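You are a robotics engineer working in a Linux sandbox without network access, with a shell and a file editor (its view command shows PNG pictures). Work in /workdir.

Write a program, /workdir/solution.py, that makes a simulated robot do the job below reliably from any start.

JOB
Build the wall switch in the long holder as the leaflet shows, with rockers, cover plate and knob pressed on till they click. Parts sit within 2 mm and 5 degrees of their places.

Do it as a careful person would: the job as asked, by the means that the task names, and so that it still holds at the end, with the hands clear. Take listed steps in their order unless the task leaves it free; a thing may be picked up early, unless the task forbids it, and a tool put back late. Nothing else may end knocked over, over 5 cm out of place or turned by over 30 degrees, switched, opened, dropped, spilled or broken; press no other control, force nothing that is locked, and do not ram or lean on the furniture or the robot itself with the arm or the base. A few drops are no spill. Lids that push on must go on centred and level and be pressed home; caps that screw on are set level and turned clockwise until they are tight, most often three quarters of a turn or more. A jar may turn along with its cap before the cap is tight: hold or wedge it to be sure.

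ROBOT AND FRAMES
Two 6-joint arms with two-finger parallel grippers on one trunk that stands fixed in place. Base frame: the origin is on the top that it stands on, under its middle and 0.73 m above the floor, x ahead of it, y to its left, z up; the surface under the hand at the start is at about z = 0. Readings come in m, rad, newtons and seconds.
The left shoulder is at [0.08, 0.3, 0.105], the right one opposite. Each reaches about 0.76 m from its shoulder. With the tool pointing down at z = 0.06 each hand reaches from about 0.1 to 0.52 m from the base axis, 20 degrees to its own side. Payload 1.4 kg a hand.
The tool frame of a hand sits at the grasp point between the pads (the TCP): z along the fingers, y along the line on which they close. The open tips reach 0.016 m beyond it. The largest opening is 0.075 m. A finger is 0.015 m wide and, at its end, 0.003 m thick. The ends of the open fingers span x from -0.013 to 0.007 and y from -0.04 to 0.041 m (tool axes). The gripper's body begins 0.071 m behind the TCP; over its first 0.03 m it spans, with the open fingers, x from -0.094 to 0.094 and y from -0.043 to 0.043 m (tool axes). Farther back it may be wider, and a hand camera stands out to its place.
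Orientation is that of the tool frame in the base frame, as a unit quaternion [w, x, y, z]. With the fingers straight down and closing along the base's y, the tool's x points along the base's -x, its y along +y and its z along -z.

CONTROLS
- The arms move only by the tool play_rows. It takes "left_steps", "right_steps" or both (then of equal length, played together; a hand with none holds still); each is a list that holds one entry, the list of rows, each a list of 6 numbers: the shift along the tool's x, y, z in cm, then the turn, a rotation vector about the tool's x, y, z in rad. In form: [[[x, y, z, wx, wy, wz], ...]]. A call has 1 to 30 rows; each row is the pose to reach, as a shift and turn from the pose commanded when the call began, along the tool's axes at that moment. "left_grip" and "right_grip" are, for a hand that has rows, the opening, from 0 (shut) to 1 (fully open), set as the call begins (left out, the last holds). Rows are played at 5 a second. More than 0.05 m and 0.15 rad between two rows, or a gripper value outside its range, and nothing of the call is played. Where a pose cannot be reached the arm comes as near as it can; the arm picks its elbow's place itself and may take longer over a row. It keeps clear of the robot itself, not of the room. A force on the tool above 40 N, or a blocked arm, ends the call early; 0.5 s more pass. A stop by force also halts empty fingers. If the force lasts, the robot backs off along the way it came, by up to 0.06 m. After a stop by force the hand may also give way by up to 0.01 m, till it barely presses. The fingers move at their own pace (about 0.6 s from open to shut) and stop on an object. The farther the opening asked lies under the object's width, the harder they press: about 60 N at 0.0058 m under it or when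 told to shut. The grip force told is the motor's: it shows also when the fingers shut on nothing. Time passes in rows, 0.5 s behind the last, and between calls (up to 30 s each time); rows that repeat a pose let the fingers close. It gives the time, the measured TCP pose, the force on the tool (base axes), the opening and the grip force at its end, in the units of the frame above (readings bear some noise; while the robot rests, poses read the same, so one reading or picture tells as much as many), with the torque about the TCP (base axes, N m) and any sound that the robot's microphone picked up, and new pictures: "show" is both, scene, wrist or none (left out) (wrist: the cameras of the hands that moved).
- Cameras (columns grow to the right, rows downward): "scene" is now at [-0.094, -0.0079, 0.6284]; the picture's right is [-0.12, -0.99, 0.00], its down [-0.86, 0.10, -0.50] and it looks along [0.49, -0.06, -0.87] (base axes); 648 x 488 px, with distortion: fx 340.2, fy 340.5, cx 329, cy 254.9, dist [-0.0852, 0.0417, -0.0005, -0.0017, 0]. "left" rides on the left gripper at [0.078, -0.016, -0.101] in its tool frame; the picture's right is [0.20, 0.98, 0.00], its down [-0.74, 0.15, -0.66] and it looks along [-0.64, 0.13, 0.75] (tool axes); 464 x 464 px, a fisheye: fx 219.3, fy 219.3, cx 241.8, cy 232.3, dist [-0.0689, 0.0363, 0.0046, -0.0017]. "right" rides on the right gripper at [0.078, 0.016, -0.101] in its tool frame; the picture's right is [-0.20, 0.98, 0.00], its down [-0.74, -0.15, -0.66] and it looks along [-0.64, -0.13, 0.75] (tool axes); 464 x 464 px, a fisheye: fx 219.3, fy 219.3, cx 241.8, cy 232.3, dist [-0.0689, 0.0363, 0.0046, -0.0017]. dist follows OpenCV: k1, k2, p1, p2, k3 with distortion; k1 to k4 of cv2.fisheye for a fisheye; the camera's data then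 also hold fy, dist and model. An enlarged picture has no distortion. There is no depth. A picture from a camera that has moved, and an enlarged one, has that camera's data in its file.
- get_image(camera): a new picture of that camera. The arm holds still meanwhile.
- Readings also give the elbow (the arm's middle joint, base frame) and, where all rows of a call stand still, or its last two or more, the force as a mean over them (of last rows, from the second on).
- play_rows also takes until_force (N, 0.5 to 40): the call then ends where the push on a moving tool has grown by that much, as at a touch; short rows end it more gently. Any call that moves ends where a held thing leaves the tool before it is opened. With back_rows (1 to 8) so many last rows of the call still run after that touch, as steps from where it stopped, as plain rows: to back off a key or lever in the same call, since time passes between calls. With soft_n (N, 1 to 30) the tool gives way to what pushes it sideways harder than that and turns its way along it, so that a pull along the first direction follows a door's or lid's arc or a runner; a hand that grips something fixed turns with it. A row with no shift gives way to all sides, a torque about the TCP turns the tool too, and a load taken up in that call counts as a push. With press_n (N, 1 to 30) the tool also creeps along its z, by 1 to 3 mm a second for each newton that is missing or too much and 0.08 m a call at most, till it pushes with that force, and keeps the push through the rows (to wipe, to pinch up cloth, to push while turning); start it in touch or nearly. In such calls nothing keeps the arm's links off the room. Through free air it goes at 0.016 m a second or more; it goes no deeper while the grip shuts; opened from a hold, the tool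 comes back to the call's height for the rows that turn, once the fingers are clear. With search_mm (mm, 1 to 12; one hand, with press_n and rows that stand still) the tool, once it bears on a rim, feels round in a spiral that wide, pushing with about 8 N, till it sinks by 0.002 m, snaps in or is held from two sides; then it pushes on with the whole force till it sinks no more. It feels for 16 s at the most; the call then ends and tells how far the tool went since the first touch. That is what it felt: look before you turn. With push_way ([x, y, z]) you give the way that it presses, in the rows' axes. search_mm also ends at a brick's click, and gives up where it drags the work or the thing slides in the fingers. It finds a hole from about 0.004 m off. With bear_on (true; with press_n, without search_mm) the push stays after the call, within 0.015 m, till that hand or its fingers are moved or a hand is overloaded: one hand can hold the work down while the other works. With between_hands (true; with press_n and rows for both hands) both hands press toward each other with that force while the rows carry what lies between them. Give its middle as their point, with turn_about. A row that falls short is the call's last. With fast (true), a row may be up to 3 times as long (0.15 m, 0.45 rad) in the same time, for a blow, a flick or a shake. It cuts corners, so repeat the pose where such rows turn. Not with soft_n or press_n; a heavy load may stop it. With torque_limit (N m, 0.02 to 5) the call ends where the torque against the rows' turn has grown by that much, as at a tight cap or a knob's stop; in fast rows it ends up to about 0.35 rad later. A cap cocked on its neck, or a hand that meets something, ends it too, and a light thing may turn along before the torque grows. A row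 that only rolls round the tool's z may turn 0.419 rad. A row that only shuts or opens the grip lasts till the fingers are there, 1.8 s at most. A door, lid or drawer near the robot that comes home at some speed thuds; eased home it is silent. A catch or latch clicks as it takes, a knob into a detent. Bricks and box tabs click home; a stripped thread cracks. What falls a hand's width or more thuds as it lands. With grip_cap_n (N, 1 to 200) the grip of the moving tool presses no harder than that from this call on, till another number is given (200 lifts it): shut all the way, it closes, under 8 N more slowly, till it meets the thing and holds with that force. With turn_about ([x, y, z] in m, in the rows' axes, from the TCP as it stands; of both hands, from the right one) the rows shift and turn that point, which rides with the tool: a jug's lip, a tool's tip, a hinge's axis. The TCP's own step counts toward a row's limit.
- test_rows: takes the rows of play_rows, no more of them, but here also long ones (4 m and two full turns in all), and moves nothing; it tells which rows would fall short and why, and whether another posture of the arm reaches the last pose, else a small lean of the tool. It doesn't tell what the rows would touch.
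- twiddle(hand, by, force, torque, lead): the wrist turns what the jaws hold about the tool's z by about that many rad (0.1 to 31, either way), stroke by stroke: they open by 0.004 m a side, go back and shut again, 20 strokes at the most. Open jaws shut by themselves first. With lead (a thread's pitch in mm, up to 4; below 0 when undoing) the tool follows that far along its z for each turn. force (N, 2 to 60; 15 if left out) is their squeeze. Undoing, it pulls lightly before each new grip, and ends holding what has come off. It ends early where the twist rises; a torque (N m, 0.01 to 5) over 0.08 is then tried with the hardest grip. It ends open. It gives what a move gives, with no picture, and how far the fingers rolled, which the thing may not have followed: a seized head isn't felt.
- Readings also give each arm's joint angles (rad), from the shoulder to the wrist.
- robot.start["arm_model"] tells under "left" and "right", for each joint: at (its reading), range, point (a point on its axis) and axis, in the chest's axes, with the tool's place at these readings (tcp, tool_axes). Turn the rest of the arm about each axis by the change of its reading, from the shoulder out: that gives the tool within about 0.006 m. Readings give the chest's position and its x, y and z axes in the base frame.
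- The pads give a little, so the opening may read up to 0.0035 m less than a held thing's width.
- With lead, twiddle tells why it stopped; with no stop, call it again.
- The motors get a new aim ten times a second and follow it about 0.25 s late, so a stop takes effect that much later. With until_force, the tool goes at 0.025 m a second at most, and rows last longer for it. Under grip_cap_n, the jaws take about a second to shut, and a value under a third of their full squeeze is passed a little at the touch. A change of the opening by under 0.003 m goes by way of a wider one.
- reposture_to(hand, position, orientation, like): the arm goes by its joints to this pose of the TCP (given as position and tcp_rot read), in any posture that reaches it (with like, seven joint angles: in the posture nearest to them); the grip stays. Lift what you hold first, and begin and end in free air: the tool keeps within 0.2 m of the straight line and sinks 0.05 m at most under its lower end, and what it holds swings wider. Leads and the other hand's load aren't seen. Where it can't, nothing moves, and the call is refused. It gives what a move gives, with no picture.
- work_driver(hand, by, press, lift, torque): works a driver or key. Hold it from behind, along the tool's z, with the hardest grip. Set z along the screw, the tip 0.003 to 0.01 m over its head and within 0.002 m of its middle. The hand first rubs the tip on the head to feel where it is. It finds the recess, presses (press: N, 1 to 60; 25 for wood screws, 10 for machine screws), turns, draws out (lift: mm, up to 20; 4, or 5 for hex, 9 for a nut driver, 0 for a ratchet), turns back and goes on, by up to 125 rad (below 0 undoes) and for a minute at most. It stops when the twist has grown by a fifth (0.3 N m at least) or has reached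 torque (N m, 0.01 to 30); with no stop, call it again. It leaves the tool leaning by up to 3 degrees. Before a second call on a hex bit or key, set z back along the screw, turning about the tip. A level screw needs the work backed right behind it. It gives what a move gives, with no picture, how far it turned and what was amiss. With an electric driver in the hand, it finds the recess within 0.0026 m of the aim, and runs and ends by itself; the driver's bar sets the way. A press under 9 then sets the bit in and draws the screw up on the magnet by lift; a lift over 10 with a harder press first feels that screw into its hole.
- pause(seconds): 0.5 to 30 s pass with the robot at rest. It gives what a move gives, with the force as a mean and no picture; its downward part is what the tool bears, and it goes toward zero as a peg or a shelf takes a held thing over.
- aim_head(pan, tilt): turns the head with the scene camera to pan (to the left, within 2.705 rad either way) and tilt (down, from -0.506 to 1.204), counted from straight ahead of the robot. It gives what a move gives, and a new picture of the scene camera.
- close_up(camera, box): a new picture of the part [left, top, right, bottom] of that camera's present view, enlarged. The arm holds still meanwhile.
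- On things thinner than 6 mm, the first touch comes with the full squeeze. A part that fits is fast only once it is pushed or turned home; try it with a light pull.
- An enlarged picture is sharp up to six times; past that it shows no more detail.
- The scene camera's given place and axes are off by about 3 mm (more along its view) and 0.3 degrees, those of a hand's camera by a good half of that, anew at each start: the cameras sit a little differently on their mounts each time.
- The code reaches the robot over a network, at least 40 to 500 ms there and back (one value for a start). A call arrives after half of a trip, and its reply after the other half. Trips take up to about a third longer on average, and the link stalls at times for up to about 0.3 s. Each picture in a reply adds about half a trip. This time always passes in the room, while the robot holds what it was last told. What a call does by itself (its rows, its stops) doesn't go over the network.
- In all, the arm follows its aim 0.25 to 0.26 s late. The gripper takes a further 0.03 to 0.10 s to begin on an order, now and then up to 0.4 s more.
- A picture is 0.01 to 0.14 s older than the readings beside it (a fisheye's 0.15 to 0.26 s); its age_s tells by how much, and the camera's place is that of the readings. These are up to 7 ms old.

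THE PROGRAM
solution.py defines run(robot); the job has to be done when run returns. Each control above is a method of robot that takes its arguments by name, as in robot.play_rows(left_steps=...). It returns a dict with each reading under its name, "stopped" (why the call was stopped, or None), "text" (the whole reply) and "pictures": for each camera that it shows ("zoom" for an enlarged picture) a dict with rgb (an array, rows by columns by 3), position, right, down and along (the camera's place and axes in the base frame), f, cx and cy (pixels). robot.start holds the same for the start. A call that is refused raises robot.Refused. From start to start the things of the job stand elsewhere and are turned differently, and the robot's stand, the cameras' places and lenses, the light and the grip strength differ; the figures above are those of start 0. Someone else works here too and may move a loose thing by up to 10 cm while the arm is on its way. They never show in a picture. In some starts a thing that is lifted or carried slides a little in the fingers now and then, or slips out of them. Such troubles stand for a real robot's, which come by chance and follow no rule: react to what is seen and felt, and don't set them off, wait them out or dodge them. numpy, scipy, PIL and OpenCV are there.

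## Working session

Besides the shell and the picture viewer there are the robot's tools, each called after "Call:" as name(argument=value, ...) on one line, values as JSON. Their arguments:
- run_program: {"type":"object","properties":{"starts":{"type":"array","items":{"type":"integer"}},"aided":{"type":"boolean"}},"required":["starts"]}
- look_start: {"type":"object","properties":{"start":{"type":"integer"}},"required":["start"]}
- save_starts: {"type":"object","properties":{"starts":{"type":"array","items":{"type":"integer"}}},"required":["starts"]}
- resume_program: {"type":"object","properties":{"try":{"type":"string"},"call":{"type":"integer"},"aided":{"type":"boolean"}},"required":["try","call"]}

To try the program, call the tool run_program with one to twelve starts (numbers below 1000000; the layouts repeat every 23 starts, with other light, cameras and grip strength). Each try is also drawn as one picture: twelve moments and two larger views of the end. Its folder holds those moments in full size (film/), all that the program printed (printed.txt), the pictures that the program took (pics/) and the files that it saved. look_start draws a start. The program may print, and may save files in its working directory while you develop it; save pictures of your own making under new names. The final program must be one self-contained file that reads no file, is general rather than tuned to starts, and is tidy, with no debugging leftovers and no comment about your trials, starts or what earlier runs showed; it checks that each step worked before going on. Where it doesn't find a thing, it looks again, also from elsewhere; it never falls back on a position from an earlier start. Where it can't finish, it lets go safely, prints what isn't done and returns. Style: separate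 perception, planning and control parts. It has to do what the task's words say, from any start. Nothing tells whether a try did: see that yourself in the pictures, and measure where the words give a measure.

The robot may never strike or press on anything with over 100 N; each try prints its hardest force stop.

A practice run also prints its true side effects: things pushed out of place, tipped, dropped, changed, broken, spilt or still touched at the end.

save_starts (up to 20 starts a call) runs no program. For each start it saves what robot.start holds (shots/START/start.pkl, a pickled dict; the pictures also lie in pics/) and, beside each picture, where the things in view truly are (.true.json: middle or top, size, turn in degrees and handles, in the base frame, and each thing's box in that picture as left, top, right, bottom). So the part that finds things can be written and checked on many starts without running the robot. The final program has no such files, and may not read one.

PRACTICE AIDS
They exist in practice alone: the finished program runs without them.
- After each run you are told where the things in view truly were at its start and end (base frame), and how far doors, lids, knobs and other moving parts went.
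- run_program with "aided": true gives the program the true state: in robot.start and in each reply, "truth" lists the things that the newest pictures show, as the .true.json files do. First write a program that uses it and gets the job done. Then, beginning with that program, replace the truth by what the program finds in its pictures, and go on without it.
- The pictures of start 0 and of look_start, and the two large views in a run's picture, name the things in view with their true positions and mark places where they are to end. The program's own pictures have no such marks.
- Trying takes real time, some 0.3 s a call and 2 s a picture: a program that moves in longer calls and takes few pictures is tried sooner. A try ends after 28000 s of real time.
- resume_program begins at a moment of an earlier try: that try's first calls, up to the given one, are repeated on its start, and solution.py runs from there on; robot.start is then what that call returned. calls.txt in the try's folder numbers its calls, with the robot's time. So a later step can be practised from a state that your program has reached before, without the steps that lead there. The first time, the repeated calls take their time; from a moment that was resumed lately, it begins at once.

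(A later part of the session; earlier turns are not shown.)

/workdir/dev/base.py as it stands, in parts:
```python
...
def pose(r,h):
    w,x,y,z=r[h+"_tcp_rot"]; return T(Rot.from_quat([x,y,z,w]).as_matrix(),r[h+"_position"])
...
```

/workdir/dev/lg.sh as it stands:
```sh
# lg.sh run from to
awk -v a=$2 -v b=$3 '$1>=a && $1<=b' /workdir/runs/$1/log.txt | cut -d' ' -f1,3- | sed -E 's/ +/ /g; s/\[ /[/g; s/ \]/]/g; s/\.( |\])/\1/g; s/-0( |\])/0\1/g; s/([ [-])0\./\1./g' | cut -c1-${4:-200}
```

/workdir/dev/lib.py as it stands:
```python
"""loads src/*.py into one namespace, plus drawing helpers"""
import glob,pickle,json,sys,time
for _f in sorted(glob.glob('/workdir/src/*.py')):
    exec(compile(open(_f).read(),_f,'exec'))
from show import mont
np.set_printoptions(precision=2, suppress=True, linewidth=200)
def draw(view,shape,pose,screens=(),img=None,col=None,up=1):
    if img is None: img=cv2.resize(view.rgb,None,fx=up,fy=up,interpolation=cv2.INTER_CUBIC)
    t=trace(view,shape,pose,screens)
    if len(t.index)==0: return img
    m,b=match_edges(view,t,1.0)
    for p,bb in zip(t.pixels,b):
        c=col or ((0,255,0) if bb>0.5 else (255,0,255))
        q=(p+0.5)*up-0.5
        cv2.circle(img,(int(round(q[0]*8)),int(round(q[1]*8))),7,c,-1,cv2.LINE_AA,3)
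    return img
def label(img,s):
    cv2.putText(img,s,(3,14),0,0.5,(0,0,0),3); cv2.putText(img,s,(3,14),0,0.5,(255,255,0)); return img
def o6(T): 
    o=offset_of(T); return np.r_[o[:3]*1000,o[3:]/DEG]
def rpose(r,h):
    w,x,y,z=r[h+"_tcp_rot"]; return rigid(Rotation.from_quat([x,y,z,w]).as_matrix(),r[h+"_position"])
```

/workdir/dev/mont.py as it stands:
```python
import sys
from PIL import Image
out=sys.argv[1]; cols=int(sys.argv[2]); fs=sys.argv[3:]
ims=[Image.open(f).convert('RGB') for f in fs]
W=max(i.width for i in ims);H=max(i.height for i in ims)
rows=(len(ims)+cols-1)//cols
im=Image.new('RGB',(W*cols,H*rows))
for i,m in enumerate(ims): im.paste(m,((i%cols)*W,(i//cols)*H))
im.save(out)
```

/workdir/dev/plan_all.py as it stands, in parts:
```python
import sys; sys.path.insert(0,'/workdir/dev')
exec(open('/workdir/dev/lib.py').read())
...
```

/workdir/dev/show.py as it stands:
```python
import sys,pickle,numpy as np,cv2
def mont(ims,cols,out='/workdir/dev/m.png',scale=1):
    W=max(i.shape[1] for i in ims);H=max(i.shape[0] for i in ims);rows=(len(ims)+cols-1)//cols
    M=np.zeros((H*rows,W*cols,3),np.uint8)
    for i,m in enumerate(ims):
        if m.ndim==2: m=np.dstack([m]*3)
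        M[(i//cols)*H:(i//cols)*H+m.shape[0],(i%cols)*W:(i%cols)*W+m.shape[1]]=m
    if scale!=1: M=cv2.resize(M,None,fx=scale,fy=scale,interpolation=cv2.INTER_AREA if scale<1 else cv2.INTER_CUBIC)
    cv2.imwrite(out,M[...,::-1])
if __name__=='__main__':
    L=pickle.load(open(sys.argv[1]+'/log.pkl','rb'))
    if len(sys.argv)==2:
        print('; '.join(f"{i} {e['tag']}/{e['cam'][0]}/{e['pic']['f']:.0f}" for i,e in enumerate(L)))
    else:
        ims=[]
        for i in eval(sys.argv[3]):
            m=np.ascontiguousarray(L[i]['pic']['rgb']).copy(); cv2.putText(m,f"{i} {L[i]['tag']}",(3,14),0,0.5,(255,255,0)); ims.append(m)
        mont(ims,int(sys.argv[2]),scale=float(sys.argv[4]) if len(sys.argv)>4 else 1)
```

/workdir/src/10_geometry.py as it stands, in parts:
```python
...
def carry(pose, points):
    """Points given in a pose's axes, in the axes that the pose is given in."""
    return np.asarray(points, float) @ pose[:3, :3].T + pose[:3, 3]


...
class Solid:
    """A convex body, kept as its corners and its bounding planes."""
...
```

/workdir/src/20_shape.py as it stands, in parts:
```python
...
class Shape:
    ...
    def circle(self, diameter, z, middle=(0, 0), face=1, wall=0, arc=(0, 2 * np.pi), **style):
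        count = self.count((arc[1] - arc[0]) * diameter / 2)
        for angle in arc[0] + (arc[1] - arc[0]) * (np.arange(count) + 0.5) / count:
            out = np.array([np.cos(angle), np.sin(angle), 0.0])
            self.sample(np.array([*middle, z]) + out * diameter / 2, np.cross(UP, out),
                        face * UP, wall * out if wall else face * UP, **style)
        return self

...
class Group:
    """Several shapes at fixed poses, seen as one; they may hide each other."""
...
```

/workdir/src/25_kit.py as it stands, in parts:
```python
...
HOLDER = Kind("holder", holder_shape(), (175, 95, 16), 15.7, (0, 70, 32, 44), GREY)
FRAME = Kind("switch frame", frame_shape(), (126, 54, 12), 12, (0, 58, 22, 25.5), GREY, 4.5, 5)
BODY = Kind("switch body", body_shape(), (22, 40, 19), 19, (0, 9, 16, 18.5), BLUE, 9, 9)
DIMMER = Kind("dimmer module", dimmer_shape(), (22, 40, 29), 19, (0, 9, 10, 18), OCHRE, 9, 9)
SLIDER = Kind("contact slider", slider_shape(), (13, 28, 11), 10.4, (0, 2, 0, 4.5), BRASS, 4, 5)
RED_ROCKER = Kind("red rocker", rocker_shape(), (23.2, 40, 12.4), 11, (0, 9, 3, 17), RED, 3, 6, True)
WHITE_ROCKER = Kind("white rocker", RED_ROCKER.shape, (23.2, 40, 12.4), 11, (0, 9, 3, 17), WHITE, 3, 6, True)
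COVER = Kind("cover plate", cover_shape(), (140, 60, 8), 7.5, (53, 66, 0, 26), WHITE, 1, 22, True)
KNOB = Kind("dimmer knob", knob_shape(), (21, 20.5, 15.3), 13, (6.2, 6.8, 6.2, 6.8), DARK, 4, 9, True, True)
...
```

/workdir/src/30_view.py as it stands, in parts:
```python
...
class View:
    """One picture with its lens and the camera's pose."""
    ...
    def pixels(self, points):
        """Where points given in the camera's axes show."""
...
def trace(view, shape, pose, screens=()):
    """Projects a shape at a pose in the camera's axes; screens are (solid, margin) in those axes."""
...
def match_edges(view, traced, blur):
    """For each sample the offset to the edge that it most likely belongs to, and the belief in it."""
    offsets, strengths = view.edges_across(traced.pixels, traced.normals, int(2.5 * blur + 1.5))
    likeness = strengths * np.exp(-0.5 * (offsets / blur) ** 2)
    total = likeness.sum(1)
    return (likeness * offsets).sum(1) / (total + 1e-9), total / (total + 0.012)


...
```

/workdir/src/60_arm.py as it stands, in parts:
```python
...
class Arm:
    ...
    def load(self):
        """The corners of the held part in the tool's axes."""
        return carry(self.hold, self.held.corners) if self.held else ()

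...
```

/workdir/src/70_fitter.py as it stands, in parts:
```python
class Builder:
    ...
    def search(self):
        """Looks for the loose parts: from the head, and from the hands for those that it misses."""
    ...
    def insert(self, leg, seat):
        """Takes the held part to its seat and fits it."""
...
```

```bash
cd /workdir && cat > dev/stats.py <<'E'
import re,sys,glob,numpy as np,collections
np.set_printoptions(precision=1,suppress=True,linewidth=200)
def vec(l,k):
    m=re.search(k+r' \[([^\]]*)\]',l); return np.array(m[1].replace(',',' ').split(),float)
def legs(pat):
    for f in sorted(glob.glob(f'/workdir/runs/{pat}/log.txt')):
        cur=None
        for l in open(f):
            w=l.split()
            if len(w)<3: continue
            if w[2]=='LEG' and w[3]!='None':
                cur=dict(run=f.split('/')[-2],n=int(w[0]),arm=w[3],kind=w[4].replace('red','rocker').replace('whi','rocker'),turn=float(w[8]),lean=float(w[10]),relay='RELAY' in l,loc=[],watch=[],push=[],lines=[],confirm=None,got=None); yield cur
            if cur is None: continue
            cur['lines'].append(l)
            if w[2]=='locate': cur['loc'].append(vec(l,'miss'))
            if w[2]=='got': cur['got']=vec(l,'hold'); cur['width']=float(w[3])
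            if w[2]=='watch': cur['watch'].append(dict(n=int(w[0]),tag=w[3],sup=vec(l,w[3]),miss=vec(l,'miss'),hold=vec(l,'hold'),jump=vec(l,'jump')))
            if w[2]=='PUSH': cur['push'].append(w[-1]=='True')
            if w[2]=='CONFIRM': cur['confirm']=vec(l,r'\]')
def L(pat): return list(legs(pat))
E
python - <<'E'
import sys; sys.path.insert(0,'/workdir/dev')
from stats import *
A=L('014*')
for k in ('frame','body','module','slider','rocker','plate','knob'):
    B=[a for a in A if a['kind']==k and a['watch']]
    sg=lambda a:np.array([np.cos(np.radians(a['turn'])),1,np.cos(np.radians(a['turn']))])
    d1=np.array([(a['got']+a['loc'][-1])[[0,2,4]]*sg(a) for a in B]); d2=np.array([(a['watch'][0]['hold']-a['got'])[[0,2,4]]*sg(a) for a in B])
    C=np.array([a['confirm'] for a in B if a['confirm'] is not None])
    print(k,len(B),'grip move',np.median(d1,0),d1.std(0),'then',np.median(d2,0),d2.std(0),'locates %.1f lineups/push %.1f'%(np.mean([len(a['loc']) for a in B]),sum(w['tag']=='line_up' for a in B for w in a['watch'])/sum(len(a['push']) for a in B)),'pushes',np.bincount([len(a['push']) for a in B]),'confirm',C.mean(0),C.std(0))
    if k in('slider','rocker'): print('   ',[(a['run'][-2:]+a['arm'][0],int(a['lean']),round(-a['loc'][-1][2],1),round(a['got'][2],1),round(a['watch'][0]['hold'][2],1)) for a in B][:45].__repr__().replace('np.float64','').replace('(','').replace(')','').replace("'",''))
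E
sed -n '168,176p' runs/014_start29/calls.log | cut -c1-220
```

```text
frame 11 grip move [-0.2  0.2  0. ] [0.5 0.4 0.1] then [-0.2  0.   0. ] [1.2 0.2 8.2] locates 3.0 lineups/push 3.6 pushes [0 9 1 0 0 0 0 0 1] confirm [ 0.1  0.   0.4 -0.1  0.1  0. ] [0.3 0.1 0.3 0.2 0.3 0.1]
body 31 grip move [0.2 0.1 0. ] [0.5 0.3 0.2] then [-0.2  0.1  0.1] [0.5 0.7 0.3] locates 2.5 lineups/push 2.2 pushes [ 0 29  1  0  0  0  0  0  1] confirm [-0.1  0.1  0.   0.   0.4  0. ] [0.2 0.2 0.3 0.3 0.2 0.2]
module 10 grip move [ 0.4  0.2 -0.1] [0.5 0.7 0.3] then [-0.   0.1  0. ] [0.4 0.6 0.4] locates 2.9 lineups/push 1.9 pushes [0 9 0 0 0 0 0 0 1] confirm [ 0.1 -0.   0.4 -0.1  0.7 -0. ] [0.3 0.2 0.2 0.4 0.3 0.3]
slider 38 grip move [0.  0.3 0. ] [0.4 0.4 0.1] then [ 0.9  0.9 -2.9] [0.9 0.9 2. ] locates 2.4 lineups/push 2.3 pushes [ 0 18  5  2  0  1  0  1 11] confirm [-0.1 -0.3  0.5 -0.3  0.2 -0.1] [0.3 0.4 0.3 0.5 0.7 0.3]
    [23r, 8, -1.0, -0.5, 0.5, 23l, 0, -0.0, 0.1, 0.2, 23r, 8, -0.9, -0.5, 1.0, 23l, 0, -0.4, -0.5, -0.6, 23r, 0, -0.5, -0.4, 2.9, 23r, 0, 0.4, 0.9, 3.2, 23r, 0, -0.4, 0.2, 2.0, 25r, 16, -0.7, 0.6, 0.8, 25r, 0, -0.5, -0.2, -0.1, 25r, 16, 0.9, 0.6, 2.4, 25r, 0, -0.5, -0.0, 1.5, 25r, 0, 0.1, 0.4, 0.5, 26r, 8, -0.2, -0.2, 0.1, 26r, 0, 0.8, 1.1, 0.7, 26r, 0, -0.3, 0.3, 1.3, 29l, 0, 0.5, 0.7, 0.9, 29l, 8, -0.9, -0.4, 2.1, 29l, 8, -0.1, 1.0, 3.5, 29l, 0, -0.8, -0.0, 0.3, 30r, 0, 0.5, 0.8, 1.6, 30r, 0, 0.1, 1.0, 1.8, 30r, 8, -0.2, -1.1, 0.1, 31r, 0, 0.1, 0.6, 1.9, 31r, 0, -0.2, -0.0, 1.3, 31r, 0, -1.3, -0.5, 1.5, 31r, 0, -0.7, -0.3, -0.1, 32l, 0, 0.1, 0.4, 0.9, 32l, 22, -0.5, 1.1, 1.3, 32l, 0, -0.6, -0.6, -0.8, 33r, 0, 0.4, 0.5, 0.7, 33r, 0, -0.6, 0.3, 1.4, 33r, 8, 0.3, 0.2, 1.1, 33r, 0, -0.7, -0.7, 2.3, 34r, 0, 0.7, 0.8, 1.1, 34r, 0, -0.7, -0.4, -0.3, 34r, 8, 0.9, 1.3, 2.6, 34r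, 0, 0.4, 1.1, 3.0, 34r, 0, -0.3, 0.3, 0.8]
rocker 24 grip move [0.3 0.1 0. ] [0.6 0.5 0.2] then [-0.1  0.2  0. ] [0.4 0.5 0.7] locates 2.6 lineups/push 1.8 pushes [ 0 24] confirm [ 0.   0.1  0.3 -0.3  0.6 -0.1] [0.4 0.3 0.4 0.5 0.5 0.3]
    [23r, 8, -0.7, -0.4, -0.6, 23r, 8, 0.2, 0.2, 0.2, 23r, 0, 0.1, 0.1, 0.3, 25r, 0, -0.4, -0.4, -0.2, 25r, 0, 0.1, 0.9, 1.2, 25r, 0, 0.3, 1.2, 1.7, 26l, 0, 0.5, 0.6, 0.3, 26l, 0, -0.1, 0.3, 0.3, 26l, 8, 0.4, 0.2, 0.6, 29l, 8, 0.6, -0.1, -0.5, 29l, 0, 0.7, 0.7, 1.2, 29l, 8, -0.1, 0.2, 0.7, 30r, 0, 0.2, 0.3, 0.5, 30r, 0, 0.8, 1.0, 0.9, 30l, 16, -0.2, -0.7, 1.4, 31r, 8, -0.4, -0.3, -0.1, 31r, 0, -0.4, -0.9, -0.9, 31r, 8, -0.5, 0.3, 0.4, 33r, 0, -0.6, -0.2, -0.1, 33r, 0, -0.4, -0.1, -0.0, 33r, 16, -0.7, 0.9, 2.2, 34r, 0, 0.1, -0.3, 0.1, 34r, 0, 0.3, 0.3, 0.0, 34r, 0, -0.7, -0.8, -0.7]
plate 8 grip move [-0.   0.2 -0.1] [0.4 0.2 0.1] then [-0.2  0.1  0. ] [0.5 1.1 4.6] locates 2.1 lineups/push 2.5 pushes [0 6 1 1] confirm [ 0.1 -0.   0.1 -0.7 -0.1 -0.1] [0.1 0.2 0.2 0.4 0.4 0.3]
knob 8 grip move [ 0.   0.1 -0. ] [0.5 0.3 0.1] then [0.  0.1 0. ] [0.1 0.1 0.1] locates 2.4 lineups/push 1.8 pushes [0 7 1] confirm [ 0.5  0.   1.3 -0.5  0.2 -0. ] [0.1 0.5 0.2 0.6 0.5 0. ]
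168 295.4 play_rows {'left_steps': '8x[0.08, -0.03, 0.04, -0.0, 0.0, -0.0]'} ([0.2074, -0.1173, 0.0247], [0.2, -1.6, 1.4], 0.0437, [1.244, 0.745, 0.0, 1.185, 1.066, 1.524, -0.307]) []
169 295.4 close_up {'camera': 'left', 'box': [192, 164, 292, 264]}  []
170 297.8 play_rows {'left_steps': '8x[-0.01, -0.01, 0.07, -0.0, 0.0, -0.0]'} ([0.2067, -0.1176, 0.024], [-0.1, 0.5, 0.4], 0.0437, [1.246, 0.749, 0.0, 1.183, 1.068, 1.527, -0.3]) []
171 297.8 close_up {'camera': 'left', 'box': [193, 164, 294, 264]}  []
172 299.0 play_rows {'left_steps': '1x[0.0, 0.0, 0.0, 0.0, 0.0, 0.0]', 'left_grip': 0.0} ([0.2065, -0.1187, 0.0229], [-0.4, 3.3, 0.4], 0.0271, [1.246, 0.749, 0.0, 1.185, 1.061, 1.524, -0.305]) []
173 300.2 play_rows {'left_steps': '3x[-0.41, -0.06, -2.25, 0.01, -0.0, 0.01]'} ([0.2071, -0.1191, 0.0423], [0.4, -0.3, -1.4], 0.0271, [1.243, 0.747, 0.0, 1.112, 1.14, 1.517, -0.312]) []
174 304.6 play_rows {'left_steps': '19x[19.58, 11.22, -6.32, -0.0, 0.0, 0.03]'} ([0.3173, 0.0856, 0.078], [-0.2, -0.1, 0.4], 0.0271, [0.737, 0.267, 0.0, 1.691, 1.082, 1.457, -0.848]) []
175 304.6 close_up {'camera': 'left', 'box': [168, 136, 318, 285]}  []
176 307.5 play_rows {'left_steps': '8x[0.36, -0.13, 2.47, 0.0, -0.0, -0.0]'} ([0.3162, 0.0857, 0.0531], [-1.2, -0.2, 1.9], 0.0271, [0.737, 0.281, 0.0, 1.775, 0.983, 1.454, -0.848]) []
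```

```bash
cd /workdir && ls runs/014_start29/pics | sed -n '1,4p'; python dev/mont.py dev/m.png 3 runs/014_start29/dbg/{171,175,179}.jpg
```

```text
000_left.json
000_left.png
000_right.json
000_right.png
```

View /workdir/dev/m.png

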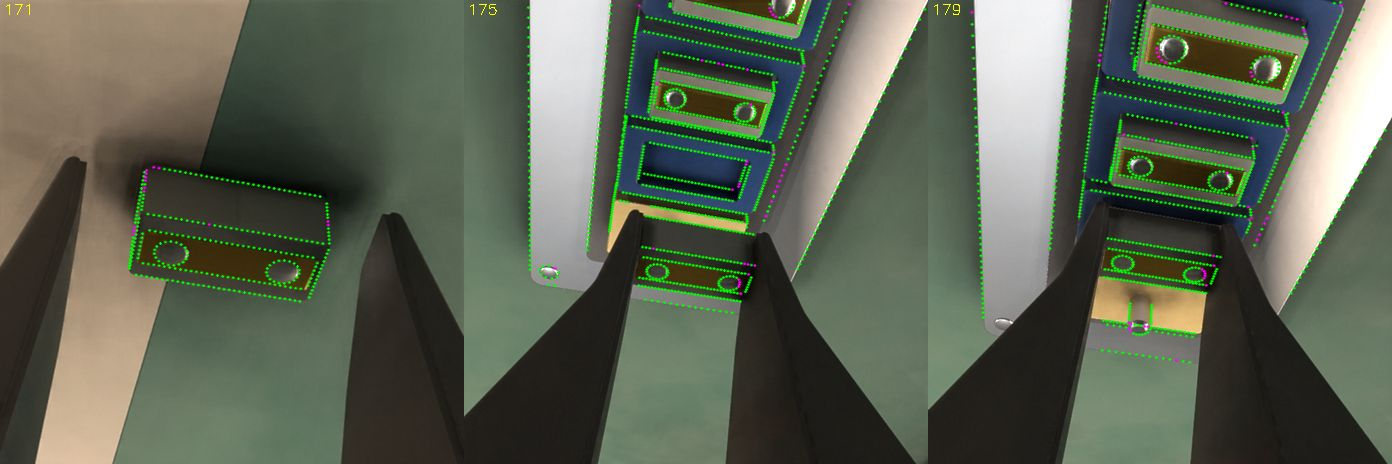

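```bash
cd /workdir && python - <<'E'
import sys; sys.path.insert(0,'/workdir/dev')
from stats import *
A=L('014*')
for a in A:
    if len(a['push'])>1 and not(a['kind']=='slider' and a['watch'][0]['hold'][2]>1.8):
        W=a['watch']; P=[(W[i-1],w) for i,w in enumerate(W) if w['tag']=='push_home']
        print(a['run'],a['n'],a['kind'],a['arm'],a['turn'],a['lean'],len(a['push']))
        for b,w in P[:2]: print('    ',w['n'],'before',b['miss'],'after',w['miss'],'hold',w['hold'][[0,2,4]])
E
```

```text
014_start23 113 module left -0.0 8.0 8
     136 before [ 0.1 -0.3 13.6 -0.1  0.   0.1] after [-0.6 -0.2  2.7 -0.  -0.1 -0. ] hold [ 0.8  1.7 -2. ]
     138 before [-0.6 -0.2  2.7 -0.  -0.1 -0. ] after [-0.5 -0.1  2.7  0.1 -0.3 -0. ] hold [ 0.8  1.6 -2.1]
014_start23 242 slider right 180.0 8.0 8
     256 before [ 0.3 -0.1  7.8 -0.1  0.4  0.4] after [ 0.5 -0.3  2.9  0.   0.4  0.2] hold [-2.3  0.5  1.8]
     258 before [ 0.5 -0.3  2.9  0.   0.4  0.2] after [ 0.5 -0.3  2.9  0.1  0.5  0.2] hold [-2.2  0.5  1.4]
014_start23 360 slider right -0.0 8.0 8
     377 before [ 0.5 -0.1  8.1  0.2 -0.1 -0.1] after [ 0.2  0.1  6.9  0.2  0.1 -0.1] hold [ 0.5  1.4 -0.5]
     387 before [-0.3  0.2  8.8  0.1  0.2 -0.1] after [-0.4  0.3  6.8  0.2  0.4 -0.2] hold [ 0.5  1.4 -0.3]
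014_start25 158 slider right 180.0 16.0 8
     172 before [ 0.3  0.5  7.2 -0.2 -0.5 -0. ] after [ 0.3  0.2  3.  -0.1 -0.5  0.1] hold [-0.9  0.8  1.1]
     174 before [ 0.3  0.2  3.  -0.1 -0.5  0.1] after [ 0.2  0.2  2.9 -0.1 -0.4 -0. ] hold [-0.9  0.8  1.1]
014_start25 372 slider right 180.0 -0.0 7
     391 before [0.4 0.4 7.1 0.2 0.2 0.3] after [1.6 0.4 3.7 0.1 0.3 0.1] hold [-1.6  2.2  1.5]
     397 before [-0.3 -0.2  9.2  0.1 -0.2  0.1] after [ 1.3 -0.1  3.7  0.3 -0.3 -0.1] hold [-1.6  2.2  1.4]
014_start25 546 plate right 180.0 -0.0 3
     560 before [ 0.6 -0.2 23.9 -0.1 -0.4  0.2] after [-2.2 -0.5 19.8 -0.5  0.8  0.2] hold [ 0.2  1.  -0.8]
     562 before [-2.2 -0.5 19.8 -0.5  0.8  0.2] after [-3.2 -0.3 14.8 -0.5  6.1  0.3] hold [ 0.7  1.  -6. ]
014_start26 137 slider right 180.0 8.0 5
     151 before [ 0.3 -0.7  6.6  0.  -0.6  0. ] after [ 0.5 -0.4  2.2  0.1 -0.6 -0.1] hold [0.9 0.1 0.1]
     153 before [ 0.5 -0.4  2.2  0.1 -0.6 -0.1] after [ 0.5 -0.4  2.2  0.2 -0.5 -0.1] hold [ 1.   0.1 -0.1]
014_start26 229 slider right 180.0 -0.0 2
     247 before [-0.7 -0.5  8.7  0.  -0.1 -0.2] after [-1.2 -0.   5.5  0.1  0.2 -0.2] hold [-0.2  1.2  4.1]
     257 before [ 0.1 -0.7  6.5 -0.  -0.3 -0. ] after [ 0.4 -0.7  2.6 -0.1  3.7 -0.1] hold [0.5 0.8 0.4]
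014_start27 49 frame left 0.0 -0.0 8
     71 before [-1.   0.6 10.5  1.6 -4.4 -0. ] after [-0.8 -1.   9.4  2.1 -3.9 -0.9] hold [-4.7 -0.1 27.6]
     85 before [-2.2 -0.9 16.8  2.6 -4.  -0.3] after [-10.8  -2.2   8.    2.7  -1.9  -0.8] hold [-4.7 -0.1 27.6]
014_start30 137 slider right 0.0 -0.0 2
     154 before [-0.5 -0.5  7.2 -0.5 -0.1  0.4] after [-0.6 -0.2  5.3 -0.3 -0.   0.4] hold [ 1.   1.5 -4.5]
     164 before [ 0.1 -0.   5.7 -0.3 -0.1  0.4] after [-0.6  0.   2.8 -0.2  5.6  0.5] hold [-0.   1.   1.1]
014_start31 251 slider right 180.0 -0.0 3
     267 before [ 0.1 -0.1  7.1  0.4 -0.3 -0.1] after [ 0.2  0.   6.7  0.4 -0.4 -0.1] hold [-1.6  1.4  3.8]
     275 before [-0.   0.1  7.4  0.1 -0.2  0.1] after [-0.1  0.3  6.3  0.2 -0.3  0. ] hold [-1.6  1.2  4.5]
014_start31 375 knob right 90.0 -0.0 2
     391 before [-0.5  0.2 12.2  0.   0.1  0.1] after [ 0.7 -0.  11.2 -0.   0.1  0.1] hold [0.4 2.7 0.1]
014_start32 83 body left -0.0 16.0 8
     101 before [-0.4 -0.3 10.4 -0.2  0.6  0.1] after [ 0.7  0.2  2.4 -0.  -0.7 -0.1] hold [-0.4  1.3  0.8]
     103 before [ 0.7  0.2  2.4 -0.  -0.7 -0.1] after [ 0.7  0.2  2.3 -0.  -0.7 -0.1] hold [-0.4  1.3  0.8]
014_start32 198 body left 0.0 -0.0 2
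     212 before [-0.1  0.4 12.6 -0.2 -0.1 -0.1] after [ 0.3  0.6  7.7 -0.3 -0.9  0. ] hold [-1.   0.1  1.3]
     220 before [-0.2  0.1 12.9 -0.  -0.2 -0.1] after [ 0.3  0.4 -0.   0.1 -0.3 -0.1] hold [-0.9  0.   0.6]
014_start32 261 slider left -0.0 22.0 2
     278 before [ 0.1  0.5  7.   0.3  0.1 -0.2] after [ 1.   0.6  3.8  0.4 -0.3 -0.3] hold [-0.5  1.5 -0.3]
     292 before [-0.8  1.  14.9  0.6  0.6  0.3] after [ 0.   1.3 14.4  0.1  3.2  0.4] hold [11.3  9.6  4.7]
014_start33 28 frame right 180.0 -0.0 2
     41 before [ 0.1  0.3  6.8 -0.4  0.3  0.3] after [ 1.1  1.3  5.  -0.4 -0.1  0.5] hold [0.1 0.5 0. ]
     49 before [-0.2  0.4  8.3 -0.2  0.1  0.1] after [ 0.5 -0.2  1.5 -0.4  0.   0.2] hold [0.  0.6 0.1]
014_start33 154 slider right 180.0 -0.0 3
     168 before [-0.1  0.3  8.8  0.2 -0.5 -0.1] after [ 0.   0.5  3.2  0.2 -0.6 -0.1] hold [-0.   0.7  4.9]
     170 before [ 0.   0.5  3.2  0.2 -0.6 -0.1] after [ 0.2  0.5  3.2  0.3 -0.5 -0.1] hold [0.  0.7 4.9]
014_start33 212 slider right 180.0 8.0 8
     224 before [-0.1  0.5  8.6  0.4 -0.4 -0.2] after [ 0.5  0.   3.2  0.5 -0.2 -0.1] hold [-0.7  1.1  3.1]
     226 before [ 0.5  0.   3.2  0.5 -0.2 -0.1] after [ 0.6  0.   3.1  0.5  0.  -0.2] hold [-0.6  1.1  2.9]
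014_start34 148 slider right 180.0 -0.0 2
     164 before [-0.9 -0.8  8.   0.1 -0.3  0. ] after [-1.  -0.5  7.1  0.2 -0.4  0. ] hold [-1.4  1.6  1. ]
     174 before [-0.1  0.1  7.6 -0.2  0.2  0.1] after [ 0.9 -0.5  3.  -0.3  0.   0. ] hold [-1.4  1.6  0.9]
014_start34 428 plate left -0.0 16.0 2
     446 before [ 0.3  0.4 24.9  0.2 -0.2  0.1] after [-0.   0.3 19.7  0.3 -0.4  0.1] hold [ 0.2  0.2 -0.5]
     448 before [-0.   0.3 19.7  0.3 -0.4  0.1] after [-0.  -0.2 19.6 -0.4 -0.7 -0. ] hold [ 0.3  0.2 -0.7]
```

```bash
cd /workdir && c(){ awk -v a=$2 -v b=$3 '$1>=a && $1<=b && $3=="play_rows"' runs/$1/calls.log | sed -E "s/play_rows //; s/_steps'//; s/, /,/g; s/\[[-0-9.,]*\]\) /) /" | cut -c1-230; }; c 014_start23 374 386; c 014_start31 264 284;  c 014_start31 388 400; bash dev/lg.sh 014_start25 556 592 150; python dev/mont.py dev/m.png 4 runs/014_start23/dbg/377.jpg runs/014_start31/dbg/267.jpg runs/014_start25/dbg/{560,562}.jpg runs/014_start34/dbg/{444,448}.jpg runs/014_start32/dbg/{278,292}.jpg
```

```text
374 696.4 {'right: '8x[-0.06,-0.1,-0.08,-0.0,0.02,0.0]'} ([0.3195,-0.0016,0.0538],[0.1,-0.4,0.4],0.0269,) []
376 699.9 {'right: '10x[0.0,0.0,0.0,0.0,0.0,0.0]','press_n': 5,'push_way': [0.15,0.0,0.99]} ([0.3195,-0.0012,0.0523],[-0.5,0.8,5.5],0.0269,) []
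378 702.0 {'right: '3x[-0.17,-0.01,-1.42,0.0,0.0,0.0]'} ([0.32,-0.0002,0.0638],[0.4,0.8,-0.8],0.0269,) []
380 705.2 {'right: '8x[0.22,0.1,0.95,-0.0,0.0,-0.0]'} ([0.3181,-0.0017,0.0561],[-1.3,-0.1,1.1],0.0269,) []
382 708.4 {'right: '8x[-0.02,-0.13,0.22,0.0,-0.01,0.0]'} ([0.3204,-0.0021,0.0525],[0.9,1.9,1.3],0.0269,) []
384 711.5 {'right: '8x[-0.07,0.05,-0.11,0.0,0.0,0.0]'} ([0.3199,-0.0012,0.0546],[-1.3,0.2,-0.3],0.0269,) []
386 715.0 {'right: '10x[0.0,0.0,0.0,0.0,0.0,0.0]','press_n': 5,'push_way': [0.15,0.0,0.99]} ([0.3198,-0.001,0.0521],[0.1,1.5,6.1],0.0269,) []
264 510.2 {'right: '8x[0.03,0.15,2.12,0.01,-0.06,-0.0]'} ([0.3145,-0.0818,0.0579],[1.1,0.6,0.5],0.027,) []
266 514.0 {'right: '10x[0.0,0.0,0.0,0.0,0.0,0.0]','press_n': 5,'push_way': [0.06,0.01,1.0]} ([0.3146,-0.0819,0.0569],[0.9,0.1,8.2],0.027,) []
268 516.6 {'right: '3x[-0.11,-0.12,-1.45,0.0,0.0,0.0]'} ([0.3156,-0.0814,0.0674],[0.9,-0.5,-1.3],0.027,) []
270 520.1 {'right: '8x[0.1,0.08,0.76,-0.01,-0.01,0.0]'} ([0.3147,-0.0818,0.0633],[-1.0,-0.6,0.7],0.027,) []
272 523.5 {'right: '8x[0.03,-0.03,0.4,-0.0,-0.01,-0.0]'} ([0.3155,-0.0816,0.0586],[0.4,1.5,0.2],0.027,) []
274 527.2 {'right: '10x[0.0,0.0,0.0,0.0,0.0,0.0]','press_n': 5,'push_way': [0.07,0.0,1.0]} ([0.3158,-0.0817,0.057],[0.6,0.5,6.6],0.027,) []
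276 529.6 {'right: '3x[-0.15,-0.09,-1.45,-0.0,0.0,0.0]'} ([0.3171,-0.0813,0.0692],[-2.0,-1.4,-0.8],0.027,) []
278 533.0 {'right: '8x[0.25,0.22,0.95,-0.01,-0.0,0.0]'} ([0.3138,-0.0837,0.0607],[1.9,1.1,0.1],0.027,) []
280 536.4 {'right: '8x[-0.06,-0.17,0.15,0.01,-0.0,-0.01]'} ([0.3158,-0.0831,0.0595],[0.7,0.6,0.6],0.027,) []
282 540.3 {'right: '10x[0.0,0.0,0.0,0.0,0.0,0.0]','press_n': 5,'push_way': [0.08,0.0,1.0]} ([0.3156,-0.0834,0.0536],[-0.3,0.2,6.5],0.027,) []
284 542.5 {'right: '1x[0.0,0.0,0.0,0.0,0.0,0.0]','right_grip': 0.52} ([0.3153,-0.0835,0.0532],[0.7,2.1,3.9],0.039,) []
388 768.6 {'right: '9x[-0.18,0.03,0.41,-0.01,0.05,-0.0]'} ([0.3162,-0.1318,0.0667],[2.1,1.9,3.1],0.0197,) []
390 773.3 {'right: '13x[0.0,0.0,0.0,0.0,0.0,0.0]','press_n': 5,'push_way': [-0.06,-0.0,1.0]} ([0.3161,-0.1327,0.0657],[0.5,0.6,2.2],0.0197,) []
392 776.0 {'right: '3x[0.08,-0.09,-1.4,-0.0,-0.0,-0.0]'} ([0.3169,-0.1311,0.0762],[0.1,0.2,-1.8],0.0197,) []
394 779.9 {'right: '9x[-0.04,0.16,0.93,-0.0,0.0,0.0]'} ([0.3156,-0.132,0.0688],[1.3,0.9,0.5],0.0197,) []
396 783.8 {'right: '9x[-0.05,-0.03,0.24,0.0,0.0,-0.0]'} ([0.316,-0.1314,0.0665],[-2.5,-0.6,0.6],0.0197,) []
398 788.3 {'right: '13x[0.0,0.0,0.0,0.0,0.0,0.0]','press_n': 5,'push_way': [-0.06,-0.0,1.0]} ([0.3162,-0.1328,0.0572],[1.3,2.1,9.9],0.0197,) ['heard: snap']
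399 789.6 {'right: '1x[0.0,0.0,0.0,0.0,0.0,0.0]','right_grip': 0.42} ([0.3174,-0.1312,0.0555],[0.1,0.3,1.7],0.0318,) []
400 791.2 {'right: '4x[0.15,-0.19,-2.99,0.0,-0.0,-0.0]'} ([0.3174,-0.1318,0.0834],[-1.1,0.1,-1.0],0.0318,) []
556 watch line_up [.99, .82] miss [.5 .2 25.1 0 0 .4] hold [.2 -.1 .7 .1 .3 0] jump [.2 0 -.1 -.1 .1 -.1] Fz 1.1
558 watch line_up [.98, .86] miss [.6 -.2 23.9 -.1 -.4 .2] hold [.1 -.1 .9 .1 .5 0] jump [.3 .1 .1 -.2 .1 -.1] Fz .2
560 watch push_home [.98, .71] miss [-2.2 -.5 19.8 -.5 .8 .2] hold [.2 0 1 .2 -.8 0] jump [-.6 -.1 .8 -.2 .7 -.1] Fz 5.3
562 watch push_home [.6, 1.0, .71] miss [-3.2 -.3 14.8 -.5 6.1 .3] hold [.7 0 1 .2 -6 0] jump [-.6 -.2 .1 -.1 .6 -.1] Fz 10.7
564 watch push_home [1.0, .73] miss [-2.9 -.4 14.7 -.3 6.1 .3] hold [.8 0 1 .1 -6.4 0] jump [-.6 -.5 -.4 0 .4 0] Fz 18.8
564 PUSH cover plate False
566 watch insert [.99, .89] miss [-.4 1.2 21.9 -.4 8.3 .1] hold [.9 0 1.3 .2 -8.4 0] jump [1.2 .3 .7 0 -.2 .4] Fz -1.7
568 watch line_up [.95, .86] miss [1.2 -.7 27.2 .1 -.4 .1] hold [.9 -.1 1.3 .1 -8.5 .2] jump [-.4 .4 .8 -.2 -.2 -.3] Fz 1.0
570 watch line_up [.99, .81] miss [-1.3 .6 25 -.2 .6 -.2] hold [.9 0 1.2 .2 -8.7 .1] jump [-.2 0 -.2 .1 -.2 .2] Fz .9
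572 watch line_up [.98, .92] miss [-.2 -.4 24.2 -.2 .2 .5] hold [1 0 1.1 .2 -8.8 .1] jump [.2 .2 -.2 0 0 -.3] Fz .4
574 watch line_up [.97, .84] miss [-.7 .6 25.8 .4 -.3 -.4] hold [.9 -.1 1.2 -.1 -8.6 .2] jump [-.1 0 .2 .1 -.1 .3] Fz 1.4
576 watch push_home [.98, .84] miss [-.7 .5 18.9 -.1 .2 -.3] hold [1 0 1.1 .3 -9.3 .1] jump [-.3 -.3 -.1 0 .2 -.2] Fz 3.0
578 watch push_home [.99, .85] miss [-.3 .2 18.6 0 1.1 -.3] hold [1.1 0 1.2 .2 -10.3 .1] jump [-.1 -.2 -.5 .1 .1 .1] Fz 10.6
580 watch push_home [.99, .8] miss [1.8 0 16.1 .1 7.4 .4] hold [1.7 0 1.4 .2 -17.3 .2] jump [1 -.5 -1.4 .2 .1 -.3] Fz 16.3
580 PUSH cover plate False
582 watch insert [.95, .91] miss [-.1 1.3 20.7 .2 8.5 .4] hold [1.6 0 1.4 0 -17.5 .1] jump [0 .4 1 -.1 0 0] Fz -1.6
584 watch line_up [.98, .75] miss [.3 .6 26.5 .3 .3 -.5] hold [1.6 -.1 1.4 .1 -17.6 .2] jump [-.1 .1 .8 .1 0 .4] Fz .4
586 watch line_up [.96, .86] miss [1 -1 23.6 -.2 -.1 .5] hold [1.7 -.1 1.3 .1 -17.6 .2] jump [.1 .2 -.2 0 0 -.2] Fz -.9
588 watch line_up [.97, .78] miss [.3 .3 24.5 -.1 .1 -.1] hold [1.7 -.1 1.3 .1 -17.6 .2] jump [-.3 -.1 .4 0 0 -.1] Fz -.6
590 watch push_home [.98, .84] miss [1.1 -.3 18.9 0 .6 .1] hold [1.7 -.1 1.3 .2 -17.9 .2] jump [.3 0 -.8 .1 -.2 -.1] Fz 6.3
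592 watch push_home [.97, .87] miss [1 -.2 17.1 -.3 2.4 .2] hold [1.9 0 1.6 .3 -19.9 .1] jump [.6 0 -.5 .1 0 0] Fz 9.5
```

View /workdir/dev/m.png

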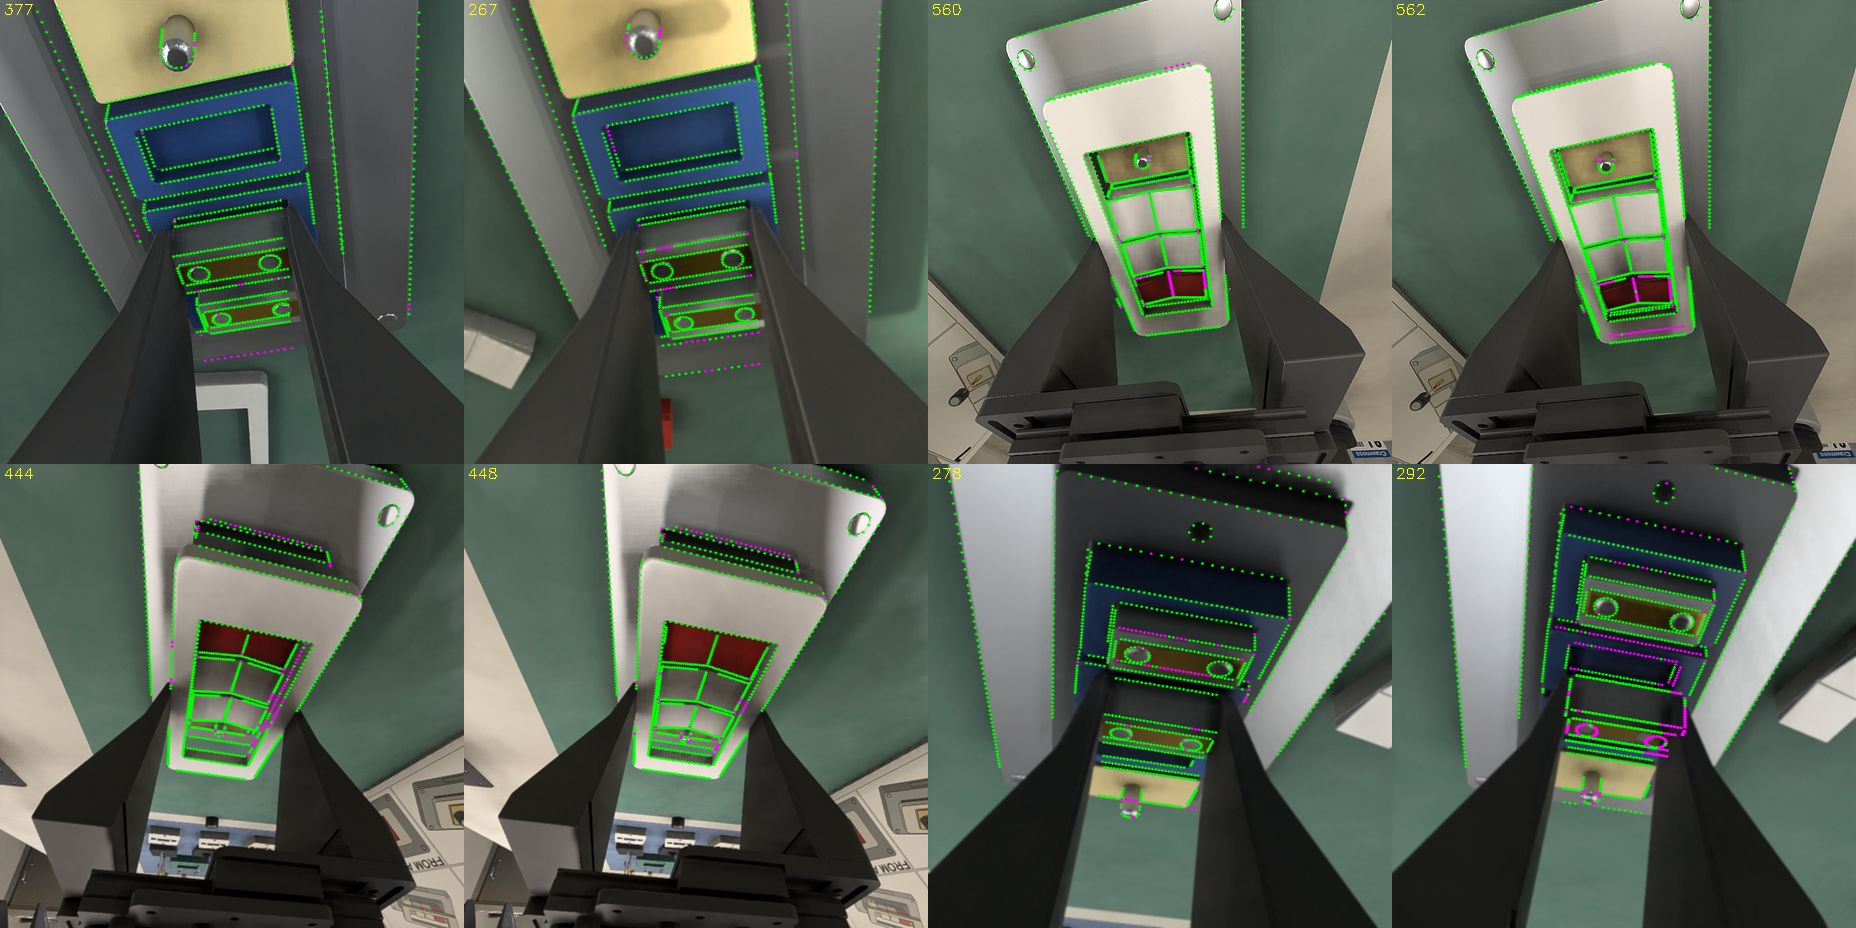

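```bash
cd /workdir && ls runs/014_start29/pics | sed -n '7,14p'; cat runs/014_start29/pics/$(ls runs/014_start29/pics | grep json | sed -n '60p') | tr -d ' \n' | cut -c1-500; echo; cat dev/calib.py | head -90
```

```text
002_zoom.json
002_zoom.png
004_zoom.json
004_zoom.png
005_scene.json
005_scene.png
006_zoom.json
006_zoom.png
{"position":[0.2906,-0.0356,0.1596],"right":[-0.9736,0.2241,0.0431],"down":[0.1729,0.6012,0.7801],"along":[0.149,0.767,-0.6241],"f":596.0,"cx":231.1,"cy":325.7,"age_s":0.209}

from lib import *
Shape.count=lambda self,length: max(1,int(length/self.pitch+0.4321))
def holder(p):
    s=Shape(2.5).block((p['L'],p['W']),p['H'],p['c'],p['b']).pocket((p['pl'],p['pw']),p['H'],p['fl'])
    for sx,sy in itertools.product((-1,1),repeat=2): s.circle(p['sd'],p['H']+p['sh'],(sx*p['sx'],sy*p['sy']),weight=0.5)
    y=-p['W']/2-0.1; n=(0,-1,0)
    for z in (p['z0'],p['z1']): s.line((-p['lx'],y,z),(p['lx'],y,z),n,n,weight=0.5)
    for x in (-p['lx'],p['lx']): s.line((x,y,p['z0']),(x,y,p['z1']),n,n,weight=0.5)
    return s
def frame(p):
    s=Shape(2).block((p['L'],p['W']),p['H'],p['c'],p['b'])
    for k in range(4): s.pocket((p['pl'],p['pw']),p['H'],p['fl'],((k-1.5)*p['pitch'],0))
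    for sx in(-1,1): s.circle(p['hd'],p['H'],(sx*p['hx'],0))
    return s
def cover(p): return Shape(2).block((p['L'],p['W']),p['H'],p['c'],p['b']).pocket((p['pl'],p['pw']),p['H'],p['fl'],bevel=p['ib'])
def body(p): return Shape(1).block((p['W'],p['L']),p['H'],p['c'],p['b']).pocket((p['pw'],p['pl']),p['H'],p['fl'],bevel=p['ib'])
def dimmer(p):
    s=Shape(1).block((p['W'],p['L']),p['H'],p['c'],p['b'])
    s.posts((p['d'],p['d']),p['H'],p['top']-1,p['d']/2).circle(p['d'],p['top'],wall=1,radius=p['tb'])
    return s
def slider(p):
    s=Shape(1).block((p['W'],p['L']),p['H'],p['c'],p['b']).outline((p['sw'],p['sl']),p['sz'])
    for sy in(-1,1): s.circle(p['d'],p['dz'],(0,sy*p['dy']),weight=0.5)
    return s
def rocker(p):
    s=Shape(1); w,l=p['W']/2,p['L']/2
    s.outline((p['W'],p['L']),0,trim=1,face=-1,wall=1,radius=0.4,weight=0.5).posts((p['W'],p['L']),0,8,p['c'])
    w,l=p['tw']/2,p['tl']/2
    for sy in(-1,1):
        n=(0,-sy*(p['H']-p['M']),l)
        s.line((-w+.5,sy*l,p['H']),(w-.5,sy*l,p['H']),n,(0,sy,0),radius=p['b'])
        for sx in(-1,1): s.line((sx*w,0,p['M']),(sx*w,sy*l,p['H']),n,(sx,0,0),radius=p['b'])
        s.line((-w,sy*p['g'],p['M']),(w,sy*p['g'],p['M']),weight=0.5)
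    return s
def knob(p):
    s=Shape(0.8).circle(p['D'],p['H'],wall=1,radius=p['b']).circle(p['D0'],0,face=-1,wall=1,radius=0.3,weight=0.5).posts((p['L'],p['L']),0,p['H'],p['L']/2).circle(p['d'],p['dz'])
    return s
M={'holder':(holder,dict(L=174,W=94,H=16,c=6,b=.6,pl=127,pw=55,fl=11,sd=7,sh=.5,sx=79.5,sy=40.5,z0=4,z1=12,lx=40),0),
'switch frame':(frame,dict(L=126,W=54,H=12,c=3,b=.4,pl=22.6,pw=40.6,fl=3,pitch=25,hd=4.4,hx=56),0),
'cover plate':(cover,dict(L=140,W=60,H=8,c=5,b=.7,pl=100,pw=42,fl=0,ib=.5),0),
'switch body':(body,dict(L=40,W=22,H=19,c=1.5,b=.4,pl=28.6,pw=13.6,fl=14,ib=.3),0),
'dimmer module':(dimmer,dict(L=40,W=22,H=19,c=1.5,b=.4,d=6,top=29,tb=1.2),0),
'contact slider':(slider,dict(L=28,W=13,H=10,c=1.2,b=.4,sw=7,sl=26,sz=10.3,d=4.8,dz=11,dy=8.4),90),
'rocker':(rocker,dict(L=40,W=23,H=12,M=9,c=1.2,b=.3,tw=23,tl=40,g=0.2),0),
'dimmer knob':(knob,dict(L=20,D=20,D0=20,H=14,b=.5,d=14,dz=15),0)}
def calib(name,obs,fixed=('L',)):
    f,p,_=M[name]; p=dict(p); p0=dict(p); keys=[k for k in p if k not in fixed]
    for o in obs:
        o['fit']=seek_shape(o['view'],f(p),o['exp'],o['S'],0.02,o.get('scr',()),[(0,0,z,0,0,a*DEG) for a in(-4,0,4) for z in (-.005,0,.005)],5)
    for it in range(14):
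        blur=2.5 if it<3 else 1.5 if it<6 else 1.0
        s0=f(p); sk=[f({**p,k:p[k]+1e-4}) for k in keys]
        A=np.diag([1/(0.25 if k in('b','ib') else 1.5)**2 for k in keys]); b=A@np.array([p0[k]-p[k] for k in keys])
        for o in obs:
            v=o['view']; o['fit']=fit_shape(v,s0,o['exp'],o['S'],o['fit'].pose,o.get('scr',()),(blur,)*4); P=o['fit'].pose
            t=trace(v,s0,P,o.get('scr',())); m,bel=match_edges(v,t,blur); J=sensitivity(v,P,t); eye=inverse(P)[:3,3]
            K=np.stack([((v.pixels(carry(P,s.seen_from(eye)[0][t.index]))-t.pixels)*t.normals).sum(1)/1e-4 for s in sk],1); K[np.abs(K)>100]=0
            w=t.weights*bel/(2*blur)**2
            Hi=np.linalg.inv(J.T@(J*w[:,None])+o['S']); C=K.T@(J*w[:,None])
            A+=K.T@(K*w[:,None])-C@Hi@C.T; b+=K.T@(w*m)-C@Hi@(J.T@(w*m)-o['S']@offset_of(inverse(o['exp'])@P))
        d=np.linalg.solve(A,b)
        for k,x in zip(keys,d): p[k]+=x
        for k in('b','ib'):
            if k in p: p[k]=float(np.clip(p[k],0,0.88))
    sd=np.sqrt(np.diag(np.linalg.inv(A)))
    print(name,' '.join(f"{k}={p[k]:.2f}({s:.2f})" for k,s in zip(keys,sd)))
    return f(p)
if __name__=='__main__':
    L=pickle.load(open('/workdir/runs/006_start0/log.pkl','rb')); th=L[0]['truth']
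    th=json.load(open('/workdir/shots/0/pics/000_scene.true.json'))['things']+[dict(name='holder',centre=[0.3185,-0.0035,0],yaw=-90.2)]
    ims=[]
    for name in M:
        obs=[]
        for i,e in enumerate(L):
            if not e['tag'].endswith(name): continue
            v=View(e['pic']); c=[inverse(v.pose)@flat(*t['centre'][:2],0,(t['yaw']+M[name][2])*DEG) for t in th if t['name']==e['tag']]
            exp=min(c,key=lambda P:np.linalg.norm(v.pixels(P[:3,3])-(v.width/2,v.height/2)))
            if i==10: continue
            obs.append(dict(i=i,view=v,exp=exp,cam=e['cam'],S=sureness_of(.004,.004,.3*DEG,1*DEG) if e['cam']=='scene' else sureness_of(.01,.01,4*DEG,4*DEG)))
        s=calib(name,obs,() if name=='holder' else ('L',))
        for o in obs:
            v=o['view']; E=v.pose@o['exp']@inverse(o['fit'].pose)@inverse(v.pose); c=(v.pose@o['exp'])[:3,3]
            print('  ',o['i'],o['cam'],'sup %.2f'%o['fit'].support,'shift',(carry(E,c)-c)*1000,'rot',turn_of(E)/DEG)
        for o in (obs[-3],obs[-2]): ims.append(label(draw(o['view'],s,o['fit'].pose),str(o['i'])))
    mont(ims,4)
```

```bash
cd /workdir && cat > dev/data.py <<'E'
import sys; sys.path.insert(0,'/workdir/dev')
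exec(open('/workdir/dev/lib.py').read())
KN={k.name:k for k in (HOLDER,FRAME,BODY,DIMMER,SLIDER,RED_ROCKER,WHITE_ROCKER,COVER,KNOB)}
def recs(pat):
    out=[]
    for f in sorted(glob.glob(f'/workdir/runs/{pat}/rec.pkl')):
        with open(f,'rb') as h:
            while 1:
                try: r=pickle.load(h)
                except EOFError: break
                r['run']=f.split('/')[-2]; r['screens']=[(p,m) for p,m in r['screens']]; out.append(r)
    return out
def view_of(run,n):
    b=f'/workdir/runs/{run}/pics/{n:03d}_zoom'; d=json.load(open(b+'.json')); d['rgb']=cv2.imread(b+'.png')[...,::-1]; return View(d)
def V(r):
    v=view_of(r['run'],r['n']); v.pose=r['cam']; return v
def scr(r): return [(Solid(np.zeros((1,3)),p.astype(float)),m) for p,m in r['screens']]
def shape_of(r): return Group((KN[n].shape,p,1.0) for n,p in r['what']) if isinstance(r['what'],list) else KN[r['what']].shape
def crop(v,shape,pose,screens,size=0.024,out=450,gain=True,over=True):
    c=v.pixels(carry(pose,(0,0,0.006))); h=size*v.focal[0]/np.linalg.norm(pose[:3,3]); up=out/2/h
    im=cv2.warpAffine(v.rgb,np.array([[up,0,out/2-c[0]*up],[0,up,out/2-c[1]*up]]),(out,out),flags=cv2.INTER_CUBIC)
    if gain: im=(255*(im/255.)**0.6).astype(np.uint8)
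    t=trace(v,shape,pose,screens)
    if over and len(t.index):
        for p,b in zip(t.pixels,match_edges(v,t,1.0)[1]):
            q=(p-c)*up+out/2; cv2.circle(im,(int(q[0]*8),int(q[1]*8)),8,(0,255,0) if b>.5 else (255,0,255),-1,cv2.LINE_AA,3)
    return im
E
cat > dev/t12.py <<'E'
exec(open('/workdir/dev/data.py').read())
ims=[]
for run,ns in (('014_start29',(171,175,179,163)),('014_start31',(257,263,267,286)),('014_start23',(366,373,377,256))):
    R=[r for r in recs(run) if r['what']=='contact slider']
    for n in ns:
        r=min(R,key=lambda r:abs(r['n']-n)); ims.append(label(crop(V(r),shape_of(r),r['pose'],scr(r),0.02),f"{r['n']} {r['tag']} {r['support']:.2f}"))
mont(ims,4)
E
python dev/t12.py
```

```text
Traceback (most recent call last):
  File "/workdir/dev/t12.py", line 6, in <module>
    r=min(R,key=lambda r:abs(r['n']-n)); ims.append(label(crop(V(r),shape_of(r),r['pose'],scr(r),0.02),f"{r['n']} {r['tag']} {r['support']:.2f}"))
                                                               ~^^^
  File "<string>", line 16, in V
  File "<string>", line 14, in view_of
FileNotFoundError: [Errno 2] No such file or directory: '/workdir/runs/014_start29/pics/171_zoom.json'
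```

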